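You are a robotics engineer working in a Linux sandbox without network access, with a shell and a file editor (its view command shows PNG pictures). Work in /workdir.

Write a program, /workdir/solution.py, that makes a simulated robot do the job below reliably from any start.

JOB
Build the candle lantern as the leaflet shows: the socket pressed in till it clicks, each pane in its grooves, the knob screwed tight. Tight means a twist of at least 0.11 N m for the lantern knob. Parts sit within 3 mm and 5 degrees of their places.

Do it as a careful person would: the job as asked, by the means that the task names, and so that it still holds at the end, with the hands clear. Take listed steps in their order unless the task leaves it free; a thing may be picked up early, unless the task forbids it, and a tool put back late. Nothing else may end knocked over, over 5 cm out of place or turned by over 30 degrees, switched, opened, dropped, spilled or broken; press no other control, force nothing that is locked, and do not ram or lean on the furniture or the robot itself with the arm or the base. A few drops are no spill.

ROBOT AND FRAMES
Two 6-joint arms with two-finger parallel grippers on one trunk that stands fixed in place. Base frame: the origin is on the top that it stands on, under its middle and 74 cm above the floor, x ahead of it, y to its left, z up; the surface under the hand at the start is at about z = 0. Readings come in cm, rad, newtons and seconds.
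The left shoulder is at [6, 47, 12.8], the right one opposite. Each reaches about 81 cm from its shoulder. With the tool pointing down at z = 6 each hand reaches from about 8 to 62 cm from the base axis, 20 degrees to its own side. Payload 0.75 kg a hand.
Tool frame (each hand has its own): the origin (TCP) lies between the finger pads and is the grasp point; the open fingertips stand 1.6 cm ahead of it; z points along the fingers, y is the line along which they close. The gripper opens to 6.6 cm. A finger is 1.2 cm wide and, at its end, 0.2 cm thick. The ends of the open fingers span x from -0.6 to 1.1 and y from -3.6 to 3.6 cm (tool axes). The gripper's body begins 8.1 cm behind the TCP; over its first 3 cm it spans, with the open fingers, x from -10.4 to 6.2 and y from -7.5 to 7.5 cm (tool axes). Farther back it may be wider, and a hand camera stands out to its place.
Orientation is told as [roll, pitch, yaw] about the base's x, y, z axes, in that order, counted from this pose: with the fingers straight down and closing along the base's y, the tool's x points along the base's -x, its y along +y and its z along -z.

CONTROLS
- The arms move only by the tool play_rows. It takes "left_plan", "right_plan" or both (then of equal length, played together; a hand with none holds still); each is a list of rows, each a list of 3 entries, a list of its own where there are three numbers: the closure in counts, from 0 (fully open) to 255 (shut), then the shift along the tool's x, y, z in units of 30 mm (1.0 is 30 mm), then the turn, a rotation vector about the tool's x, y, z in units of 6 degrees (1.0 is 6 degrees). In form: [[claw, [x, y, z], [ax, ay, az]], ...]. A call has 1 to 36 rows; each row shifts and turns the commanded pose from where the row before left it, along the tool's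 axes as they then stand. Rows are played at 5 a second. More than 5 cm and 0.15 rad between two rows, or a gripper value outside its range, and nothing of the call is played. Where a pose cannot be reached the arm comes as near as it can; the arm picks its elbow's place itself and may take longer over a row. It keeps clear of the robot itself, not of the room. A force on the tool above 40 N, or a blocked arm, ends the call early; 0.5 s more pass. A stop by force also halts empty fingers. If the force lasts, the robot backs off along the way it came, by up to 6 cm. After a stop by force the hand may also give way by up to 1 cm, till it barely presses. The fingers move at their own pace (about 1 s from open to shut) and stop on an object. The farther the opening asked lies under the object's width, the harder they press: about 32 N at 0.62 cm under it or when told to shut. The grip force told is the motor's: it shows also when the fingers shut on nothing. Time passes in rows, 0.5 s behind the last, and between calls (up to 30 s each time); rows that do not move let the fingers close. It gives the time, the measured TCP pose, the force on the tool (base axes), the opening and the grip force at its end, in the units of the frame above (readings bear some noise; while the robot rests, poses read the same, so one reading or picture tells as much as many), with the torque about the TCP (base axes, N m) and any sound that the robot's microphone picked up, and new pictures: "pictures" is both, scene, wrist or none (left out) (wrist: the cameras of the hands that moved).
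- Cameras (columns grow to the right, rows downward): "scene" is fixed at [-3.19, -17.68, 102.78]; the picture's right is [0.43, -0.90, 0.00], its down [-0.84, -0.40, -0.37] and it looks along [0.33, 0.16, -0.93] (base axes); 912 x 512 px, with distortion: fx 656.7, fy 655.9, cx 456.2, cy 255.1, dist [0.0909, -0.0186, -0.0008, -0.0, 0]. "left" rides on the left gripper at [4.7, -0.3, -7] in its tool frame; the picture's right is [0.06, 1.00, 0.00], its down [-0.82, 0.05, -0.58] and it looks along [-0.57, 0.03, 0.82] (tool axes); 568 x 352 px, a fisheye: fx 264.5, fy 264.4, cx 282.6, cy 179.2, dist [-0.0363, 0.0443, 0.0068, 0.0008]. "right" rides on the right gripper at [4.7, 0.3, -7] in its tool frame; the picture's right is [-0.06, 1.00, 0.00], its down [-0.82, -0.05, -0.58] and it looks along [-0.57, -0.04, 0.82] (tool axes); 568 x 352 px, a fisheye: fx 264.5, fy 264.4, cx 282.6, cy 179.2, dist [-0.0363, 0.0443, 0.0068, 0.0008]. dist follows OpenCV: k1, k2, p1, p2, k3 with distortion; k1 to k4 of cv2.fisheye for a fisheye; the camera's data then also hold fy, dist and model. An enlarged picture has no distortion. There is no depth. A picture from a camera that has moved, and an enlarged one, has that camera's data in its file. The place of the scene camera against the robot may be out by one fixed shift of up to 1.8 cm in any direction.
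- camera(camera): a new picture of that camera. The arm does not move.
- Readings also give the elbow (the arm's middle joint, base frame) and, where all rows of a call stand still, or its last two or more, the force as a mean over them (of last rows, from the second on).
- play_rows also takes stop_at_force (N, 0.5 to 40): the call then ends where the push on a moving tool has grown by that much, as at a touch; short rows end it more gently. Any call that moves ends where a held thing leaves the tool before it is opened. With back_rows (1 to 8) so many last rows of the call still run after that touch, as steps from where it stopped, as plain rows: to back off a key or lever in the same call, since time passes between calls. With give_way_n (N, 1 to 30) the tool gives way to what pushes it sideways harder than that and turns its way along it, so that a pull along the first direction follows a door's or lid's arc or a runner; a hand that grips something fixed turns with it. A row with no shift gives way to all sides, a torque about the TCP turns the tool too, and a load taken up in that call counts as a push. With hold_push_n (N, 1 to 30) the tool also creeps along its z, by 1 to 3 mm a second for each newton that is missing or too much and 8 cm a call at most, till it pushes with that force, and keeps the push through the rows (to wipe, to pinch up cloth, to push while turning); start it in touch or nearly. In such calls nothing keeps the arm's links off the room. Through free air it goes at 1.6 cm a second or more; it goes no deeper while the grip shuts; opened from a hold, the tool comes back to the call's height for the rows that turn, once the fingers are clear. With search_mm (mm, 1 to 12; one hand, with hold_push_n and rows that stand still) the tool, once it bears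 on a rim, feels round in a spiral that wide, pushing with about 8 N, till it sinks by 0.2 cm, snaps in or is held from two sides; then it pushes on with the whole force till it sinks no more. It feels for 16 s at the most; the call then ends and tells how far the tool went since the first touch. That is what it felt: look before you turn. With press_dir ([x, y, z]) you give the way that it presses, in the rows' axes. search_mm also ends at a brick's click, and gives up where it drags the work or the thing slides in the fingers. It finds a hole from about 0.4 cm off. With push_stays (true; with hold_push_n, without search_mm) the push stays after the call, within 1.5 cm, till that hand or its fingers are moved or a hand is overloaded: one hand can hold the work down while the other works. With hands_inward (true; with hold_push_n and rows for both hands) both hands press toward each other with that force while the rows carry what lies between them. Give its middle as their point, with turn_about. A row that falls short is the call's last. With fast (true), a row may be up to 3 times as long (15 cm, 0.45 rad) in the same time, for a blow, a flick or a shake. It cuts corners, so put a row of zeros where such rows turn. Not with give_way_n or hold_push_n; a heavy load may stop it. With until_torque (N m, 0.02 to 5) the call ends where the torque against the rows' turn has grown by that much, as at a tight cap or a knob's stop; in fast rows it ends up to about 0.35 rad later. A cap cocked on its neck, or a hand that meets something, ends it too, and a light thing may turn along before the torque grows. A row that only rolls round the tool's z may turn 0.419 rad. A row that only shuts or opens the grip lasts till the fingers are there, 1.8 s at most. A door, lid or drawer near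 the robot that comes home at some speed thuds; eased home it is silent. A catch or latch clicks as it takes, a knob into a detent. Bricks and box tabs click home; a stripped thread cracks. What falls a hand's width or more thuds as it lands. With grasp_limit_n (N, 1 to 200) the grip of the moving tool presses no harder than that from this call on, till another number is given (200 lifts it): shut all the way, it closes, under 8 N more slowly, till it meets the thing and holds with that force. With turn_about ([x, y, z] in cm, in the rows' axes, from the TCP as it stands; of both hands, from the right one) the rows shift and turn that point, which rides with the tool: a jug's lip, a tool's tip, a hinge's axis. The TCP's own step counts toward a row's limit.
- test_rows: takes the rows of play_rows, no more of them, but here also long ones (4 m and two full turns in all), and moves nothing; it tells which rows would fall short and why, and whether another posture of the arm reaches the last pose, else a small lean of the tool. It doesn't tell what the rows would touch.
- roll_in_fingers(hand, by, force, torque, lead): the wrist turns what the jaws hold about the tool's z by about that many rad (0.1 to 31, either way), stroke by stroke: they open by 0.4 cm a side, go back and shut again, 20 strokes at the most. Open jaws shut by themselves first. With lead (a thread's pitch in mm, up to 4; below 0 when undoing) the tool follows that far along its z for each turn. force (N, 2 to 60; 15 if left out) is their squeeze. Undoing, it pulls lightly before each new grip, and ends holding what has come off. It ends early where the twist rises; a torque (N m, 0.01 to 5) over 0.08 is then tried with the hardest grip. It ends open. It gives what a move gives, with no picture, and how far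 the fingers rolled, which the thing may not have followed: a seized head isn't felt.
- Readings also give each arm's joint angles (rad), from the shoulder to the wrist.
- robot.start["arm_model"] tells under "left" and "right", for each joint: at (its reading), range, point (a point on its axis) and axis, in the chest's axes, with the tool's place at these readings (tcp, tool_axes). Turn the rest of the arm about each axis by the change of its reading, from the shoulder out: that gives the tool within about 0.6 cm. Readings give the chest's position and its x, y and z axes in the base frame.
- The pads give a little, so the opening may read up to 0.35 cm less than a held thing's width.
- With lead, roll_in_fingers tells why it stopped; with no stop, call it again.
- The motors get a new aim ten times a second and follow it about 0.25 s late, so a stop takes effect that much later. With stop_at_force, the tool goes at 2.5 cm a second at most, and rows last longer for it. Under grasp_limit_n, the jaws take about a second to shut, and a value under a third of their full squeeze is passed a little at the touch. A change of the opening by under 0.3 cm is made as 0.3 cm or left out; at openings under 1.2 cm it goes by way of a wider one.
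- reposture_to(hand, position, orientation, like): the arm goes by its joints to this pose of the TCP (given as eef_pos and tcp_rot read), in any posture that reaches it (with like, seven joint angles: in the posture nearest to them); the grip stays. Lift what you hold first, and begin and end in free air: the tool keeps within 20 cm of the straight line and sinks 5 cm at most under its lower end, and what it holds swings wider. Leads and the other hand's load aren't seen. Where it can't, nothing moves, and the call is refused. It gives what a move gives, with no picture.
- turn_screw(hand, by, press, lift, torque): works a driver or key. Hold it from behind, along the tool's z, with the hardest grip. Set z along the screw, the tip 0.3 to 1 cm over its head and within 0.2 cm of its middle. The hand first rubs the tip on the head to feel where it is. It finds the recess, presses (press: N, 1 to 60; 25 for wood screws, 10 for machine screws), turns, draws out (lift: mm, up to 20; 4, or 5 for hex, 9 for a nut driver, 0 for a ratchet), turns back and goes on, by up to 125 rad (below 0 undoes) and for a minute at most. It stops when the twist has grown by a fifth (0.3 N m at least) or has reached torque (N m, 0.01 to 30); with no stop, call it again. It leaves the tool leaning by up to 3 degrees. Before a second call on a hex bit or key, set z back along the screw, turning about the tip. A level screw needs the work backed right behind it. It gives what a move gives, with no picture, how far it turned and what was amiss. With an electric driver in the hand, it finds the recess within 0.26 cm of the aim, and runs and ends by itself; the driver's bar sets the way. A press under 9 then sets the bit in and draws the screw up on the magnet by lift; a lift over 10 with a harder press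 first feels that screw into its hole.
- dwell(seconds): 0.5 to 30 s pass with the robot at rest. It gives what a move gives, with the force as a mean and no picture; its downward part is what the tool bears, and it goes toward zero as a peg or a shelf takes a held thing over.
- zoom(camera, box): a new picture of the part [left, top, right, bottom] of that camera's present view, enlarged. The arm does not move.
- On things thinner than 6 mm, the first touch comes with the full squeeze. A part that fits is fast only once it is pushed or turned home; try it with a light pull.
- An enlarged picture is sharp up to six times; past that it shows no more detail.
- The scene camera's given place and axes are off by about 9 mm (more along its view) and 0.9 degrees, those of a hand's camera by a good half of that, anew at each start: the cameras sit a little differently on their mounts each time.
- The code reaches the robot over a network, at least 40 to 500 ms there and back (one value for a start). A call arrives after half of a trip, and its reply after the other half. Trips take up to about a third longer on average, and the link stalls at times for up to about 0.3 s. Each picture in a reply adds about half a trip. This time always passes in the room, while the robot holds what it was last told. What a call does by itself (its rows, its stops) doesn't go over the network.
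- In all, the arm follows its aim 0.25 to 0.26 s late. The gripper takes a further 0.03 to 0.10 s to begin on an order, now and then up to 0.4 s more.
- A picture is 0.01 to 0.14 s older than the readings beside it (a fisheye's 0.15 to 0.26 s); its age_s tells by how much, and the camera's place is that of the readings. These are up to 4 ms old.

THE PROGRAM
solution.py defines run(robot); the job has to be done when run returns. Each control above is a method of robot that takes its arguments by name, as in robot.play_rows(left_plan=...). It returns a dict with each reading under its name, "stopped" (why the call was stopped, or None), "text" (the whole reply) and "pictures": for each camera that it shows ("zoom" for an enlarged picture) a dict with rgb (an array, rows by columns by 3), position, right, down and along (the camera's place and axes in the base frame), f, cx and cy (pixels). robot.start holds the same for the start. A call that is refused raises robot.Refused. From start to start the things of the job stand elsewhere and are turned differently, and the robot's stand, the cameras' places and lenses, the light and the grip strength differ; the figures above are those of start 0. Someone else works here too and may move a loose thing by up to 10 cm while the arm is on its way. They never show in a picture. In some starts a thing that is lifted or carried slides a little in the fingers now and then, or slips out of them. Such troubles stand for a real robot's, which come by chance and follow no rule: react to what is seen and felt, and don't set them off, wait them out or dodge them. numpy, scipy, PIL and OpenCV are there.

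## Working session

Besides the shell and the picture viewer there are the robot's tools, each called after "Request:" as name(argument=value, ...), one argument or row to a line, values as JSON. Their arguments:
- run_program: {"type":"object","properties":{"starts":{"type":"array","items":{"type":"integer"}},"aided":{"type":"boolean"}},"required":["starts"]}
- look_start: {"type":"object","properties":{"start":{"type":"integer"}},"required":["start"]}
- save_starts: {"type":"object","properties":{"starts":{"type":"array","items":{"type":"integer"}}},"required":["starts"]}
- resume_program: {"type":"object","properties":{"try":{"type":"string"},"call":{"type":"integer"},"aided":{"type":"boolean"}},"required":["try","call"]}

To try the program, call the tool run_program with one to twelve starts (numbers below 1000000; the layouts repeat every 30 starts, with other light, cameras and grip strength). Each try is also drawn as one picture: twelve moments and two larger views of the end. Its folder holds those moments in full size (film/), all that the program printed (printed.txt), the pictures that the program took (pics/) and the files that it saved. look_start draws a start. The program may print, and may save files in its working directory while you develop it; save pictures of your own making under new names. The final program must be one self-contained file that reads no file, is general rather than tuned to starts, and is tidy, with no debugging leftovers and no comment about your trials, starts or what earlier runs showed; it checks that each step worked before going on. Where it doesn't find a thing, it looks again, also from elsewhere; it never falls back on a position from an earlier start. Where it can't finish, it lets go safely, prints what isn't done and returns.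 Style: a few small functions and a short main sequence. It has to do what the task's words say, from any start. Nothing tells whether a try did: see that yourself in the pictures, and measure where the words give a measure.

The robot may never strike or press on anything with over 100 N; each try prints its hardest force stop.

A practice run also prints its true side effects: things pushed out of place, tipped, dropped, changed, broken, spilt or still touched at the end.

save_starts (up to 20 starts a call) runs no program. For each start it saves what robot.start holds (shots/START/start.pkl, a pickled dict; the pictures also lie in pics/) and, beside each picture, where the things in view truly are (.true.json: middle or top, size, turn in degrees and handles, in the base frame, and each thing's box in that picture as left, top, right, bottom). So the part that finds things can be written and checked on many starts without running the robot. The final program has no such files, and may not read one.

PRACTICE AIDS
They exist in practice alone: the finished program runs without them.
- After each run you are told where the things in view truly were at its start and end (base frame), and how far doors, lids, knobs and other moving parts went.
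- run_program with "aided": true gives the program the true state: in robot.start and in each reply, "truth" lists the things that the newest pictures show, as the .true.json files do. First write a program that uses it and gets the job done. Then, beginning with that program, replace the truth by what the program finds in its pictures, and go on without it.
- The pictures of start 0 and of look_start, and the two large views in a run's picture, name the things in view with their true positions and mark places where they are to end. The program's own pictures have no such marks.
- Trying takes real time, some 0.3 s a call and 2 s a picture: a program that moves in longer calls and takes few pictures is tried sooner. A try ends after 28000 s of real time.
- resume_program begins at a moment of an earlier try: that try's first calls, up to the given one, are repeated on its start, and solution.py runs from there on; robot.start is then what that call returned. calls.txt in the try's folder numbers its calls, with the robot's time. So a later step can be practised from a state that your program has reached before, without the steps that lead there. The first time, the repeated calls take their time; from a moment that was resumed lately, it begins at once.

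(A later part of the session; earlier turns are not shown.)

View /workdir/runs/062_start156/film.png

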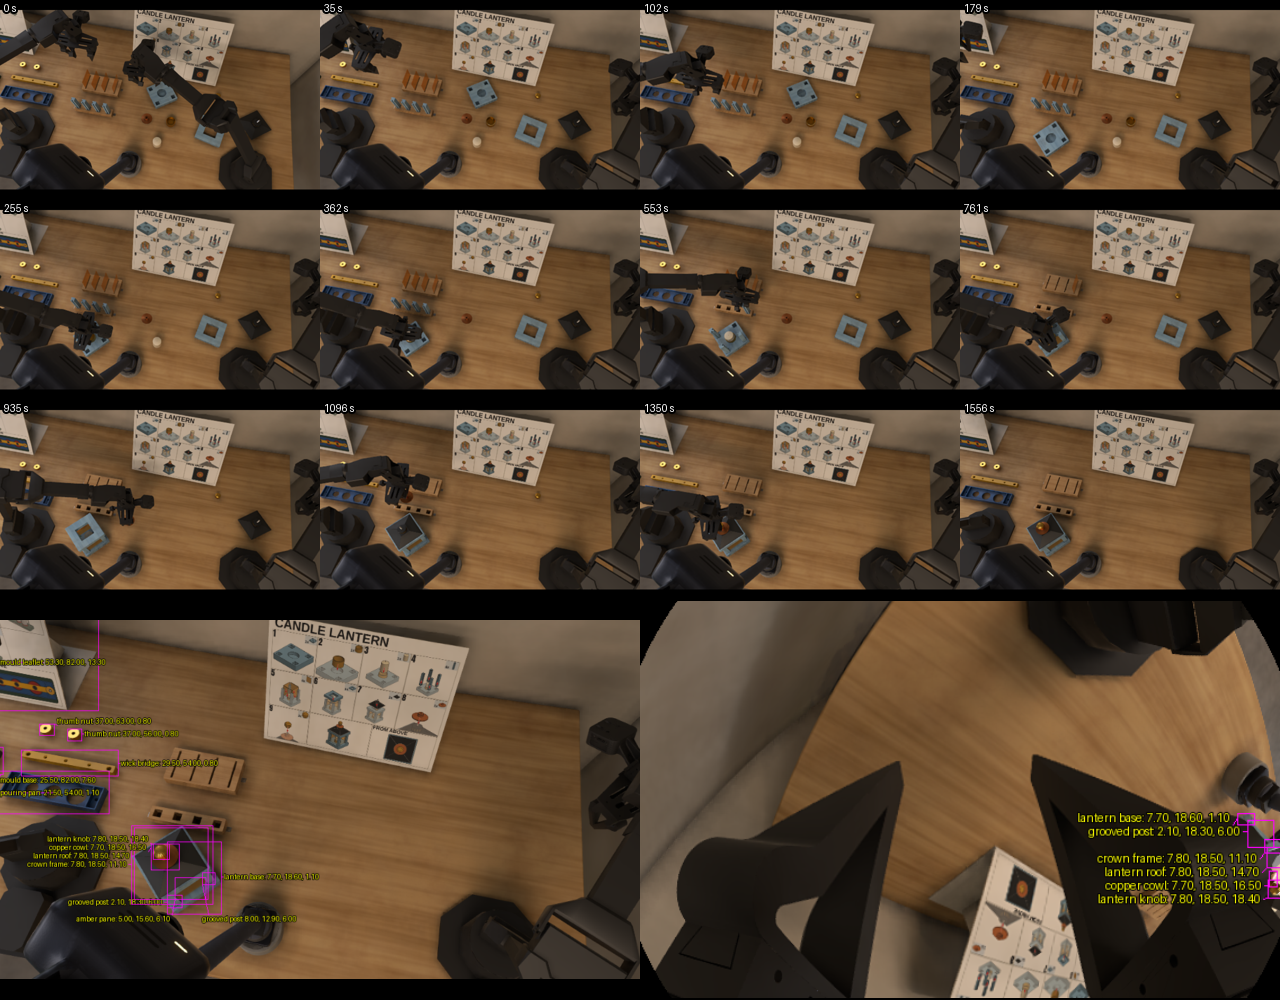

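```bash
cd /workdir; ls runs/062_start156 runs/062_start156/film; ls runs/062_start156/pics | tail -12; tail -25 runs/062_start156/calls.txt | cut -c1-260; cat runs/062_start156/printed.txt
```

```text
runs/062_start156:
calls.txt
film
film.png
pics
printed.txt
solution.py

runs/062_start156/film:
00_0s.png
01_35s.png
02_102s.png
03_179s.png
04_255s.png
05_362s.png
06_553s.png
07_761s.png
08_935s.png
09_1096s.png
10_1350s.png
11_1556s.png
603_zoom.json
603_zoom.png
607_zoom.json
607_zoom.png
612_zoom.json
612_zoom.png
613_zoom.json
613_zoom.png
615_zoom.json
615_zoom.png
864_zoom.json
864_zoom.png
782 1523.2 s play_rows
783 1524.6 s play_rows
784 1525.9 s play_rows
785 1527.1 s play_rows
786 1528.3 s play_rows
787 1529.5 s play_rows
788 1530.7 s play_rows
789 1532.0 s play_rows
790 1533.2 s play_rows
791 1534.4 s play_rows
792 1535.4 s play_rows
793 1536.5 s play_rows
794 1537.5 s play_rows
795 1538.7 s play_rows
796 1539.9 s play_rows
797 1540.9 s play_rows
798 1542.0 s play_rows
799 1543.0 s play_rows
800 1544.0 s play_rows
801 1545.0 s play_rows
802 1546.0 s play_rows
803 1547.5 s play_rows
804 1549.1 s play_rows
805 1549.4 s zoom
806 1555.8 s play_rows
cowl: a part slipped from the fingers
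The lantern is built.
```

```bash
cd /workdir && cat > tmp/finalsheet.py <<'E'
import glob, os, sys, cv2, numpy as np
rows=[]
for s in sys.argv[1:]:
    d=f'runs/062_start{s}'
    ps=sorted(glob.glob(d+'/pics/*.png'), key=lambda p:int(os.path.basename(p).split('_')[0]))
    print(s, len(ps), [os.path.basename(p)[:-4] for p in ps][-60:-20])
E
python tmp/finalsheet.py 153 156 159
```

```text
153 117 ['280_zoom', '293_zoom', '294_zoom', '296_zoom', '308_zoom', '312_zoom', '320_zoom', '321_zoom', '323_zoom', '324_zoom', '339_zoom', '342_zoom', '353_zoom', '354_zoom', '356_zoom', '357_zoom', '377_zoom', '380_zoom', '389_zoom', '390_zoom', '392_zoom', '393_zoom', '406_zoom', '409_zoom', '420_zoom', '421_zoom', '423_zoom', '424_zoom', '442_zoom', '446_zoom', '450_zoom', '462_zoom', '465_zoom', '471_zoom', '472_zoom', '474_zoom', '483_zoom', '487_zoom', '491_zoom', '503_zoom']
156 118 ['305_zoom', '306_zoom', '309_zoom', '310_zoom', '329_zoom', '332_zoom', '341_zoom', '342_zoom', '344_zoom', '345_zoom', '364_zoom', '368_zoom', '375_zoom', '376_zoom', '378_zoom', '379_zoom', '393_zoom', '396_zoom', '405_zoom', '406_zoom', '408_zoom', '409_zoom', '423_zoom', '426_zoom', '430_zoom', '442_zoom', '446_zoom', '459_zoom', '462_zoom', '468_zoom', '469_zoom', '471_zoom', '479_zoom', '483_zoom', '487_zoom', '498_zoom', '503_zoom', '515_zoom', '518_zoom', '523_zoom']
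159 114 ['254_zoom', '257_zoom', '266_zoom', '267_zoom', '269_zoom', '270_zoom', '287_zoom', '291_zoom', '299_zoom', '300_zoom', '302_zoom', '303_zoom', '318_zoom', '321_zoom', '329_zoom', '330_zoom', '332_zoom', '333_zoom', '347_zoom', '349_zoom', '351_zoom', '361_zoom', '364_zoom', '372_zoom', '373_zoom', '375_zoom', '376_zoom', '393_zoom', '396_zoom', '401_zoom', '407_zoom', '408_zoom', '410_zoom', '416_zoom', '420_zoom', '424_zoom', '429_right', '432_zoom', '436_zoom', '449_zoom']
```

```bash
cd /workdir && cat > tmp/finalsheet.py <<'E'
import cv2, numpy as np
sel={153:[424,442,446],156:[409,423,426],159:[376,393,396]}
rows=[]
for s,ids in sel.items():
    row=[]
    for i in ids:
        im=cv2.imread(f'runs/062_start{s}/pics/{i:03d}_zoom.png')
        k=min(420/im.shape[1],340/im.shape[0]); im=cv2.resize(im,None,fx=k,fy=k,interpolation=cv2.INTER_AREA)
        c=np.zeros((340,420,3),np.uint8); c[:im.shape[0],:im.shape[1]]=im[:340,:420]
        cv2.putText(c,f'{s}:{i}',(5,20),0,0.6,(0,255,255),2); row.append(c)
    rows.append(np.hstack(row))
cv2.imwrite('tmp/final_check.png',np.vstack(rows))
E
python tmp/finalsheet.py; cmp solution.py runs/062_start156/solution.py && echo same; grep -h "slipped\|not go in\|not where" runs/062_start*/printed.txt | sort | uniq -c; grep -n "#" solution.py | cut -c1-190
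```

```text
same
      1 base: the base is not where it was
      4 candle: the candle does not go in
      1 cowl: a part slipped from the fingers
      1 cowl: the cowl is not where it was
      2 crown: a part slipped from the fingers
      1 knob: the knob is not where it was
      4 pane 1: the pane 1 does not go in
      1 post 1: the post 1 does not go in
      1 roof: the roof does not go in
      1 roof: the roof is not where it was
17:# ---------------------------------------------------------------- geometry
81:# ---------------------------------------------------------------- the kit
99:# A tone weighs log(red, green, blue) so that the part is brighter than what lies behind it.
101:# A colour is a range of log(red / green), log(blue / green) and log(green), less those of the table.
107:# pieces: convex hulls or four-cornered faces, from the middle of the foot; sides: turns that look alike; grasp: where the TCP goes
131:# How a part may lie after a fall; the height at which it is then gripped; the height and lean of the hand once it is upright.
136:# The leaflet's steps: the part, its seat from the foot of the base, and how far above that it first meets the lantern.
143:# How far beside its seat a part is held for a look at it and at the lantern.
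145:# The twist in N m to which the knob is turned: the 0.11 that are asked for, and a margin for the readings.
149:# ---------------------------------------------------------------- seeing
270:        if len(pieces[-1]) == 4:  # a thin plate is placed by its short ends
336:# ---------------------------------------------------------------- an arm
577:# ---------------------------------------------------------------- the table
750:# ---------------------------------------------------------------- carrying
794:        # On a pane the hand leans about its foot, which has to stay in sight of the camera.
977:# ---------------------------------------------------------------- building
979:# How a part may have slid and swung in the fingers.
```

View /workdir/tmp/final_check.png

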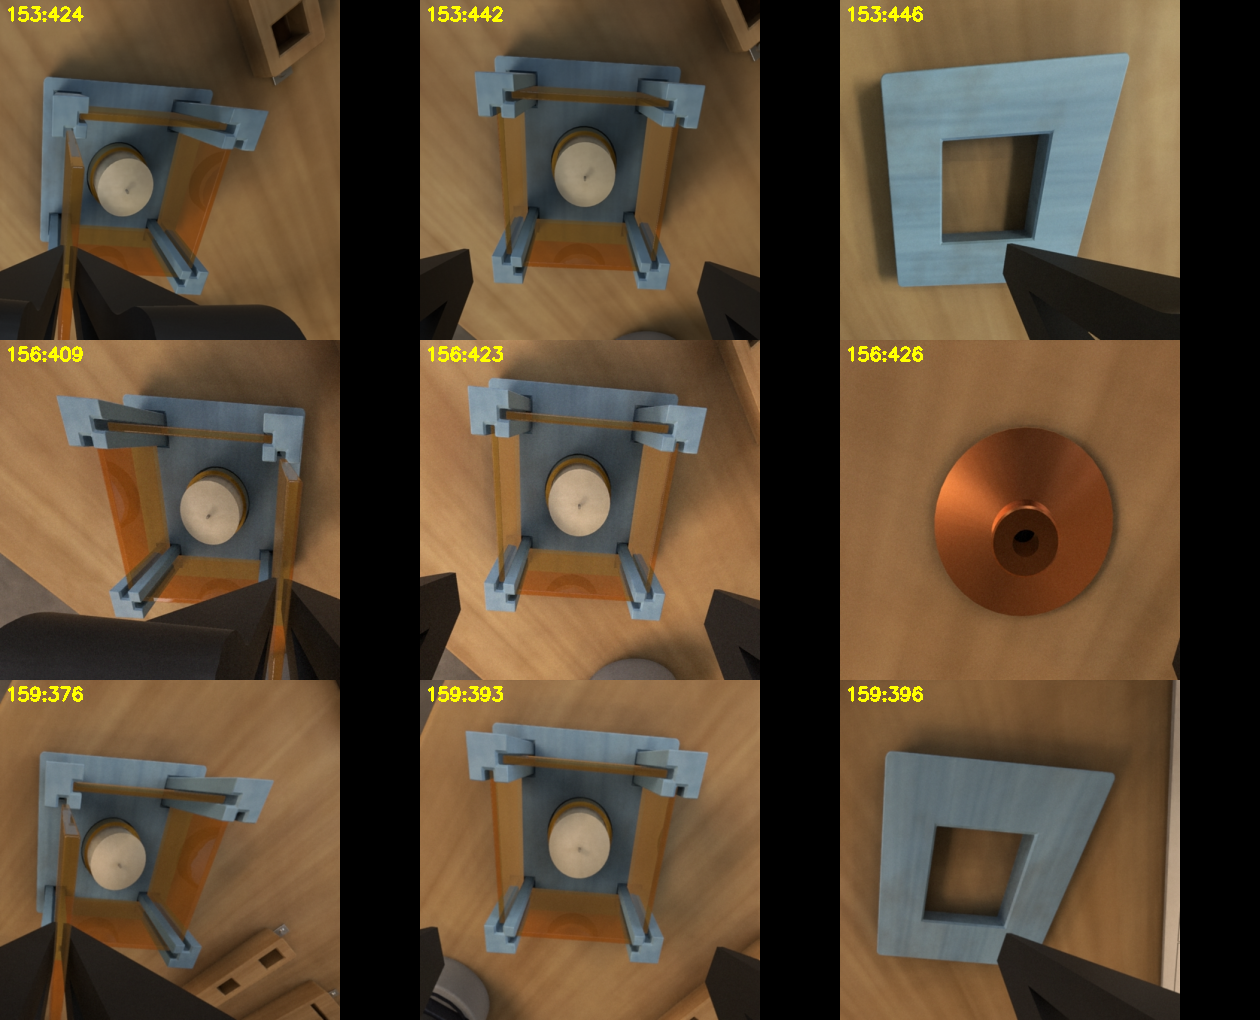

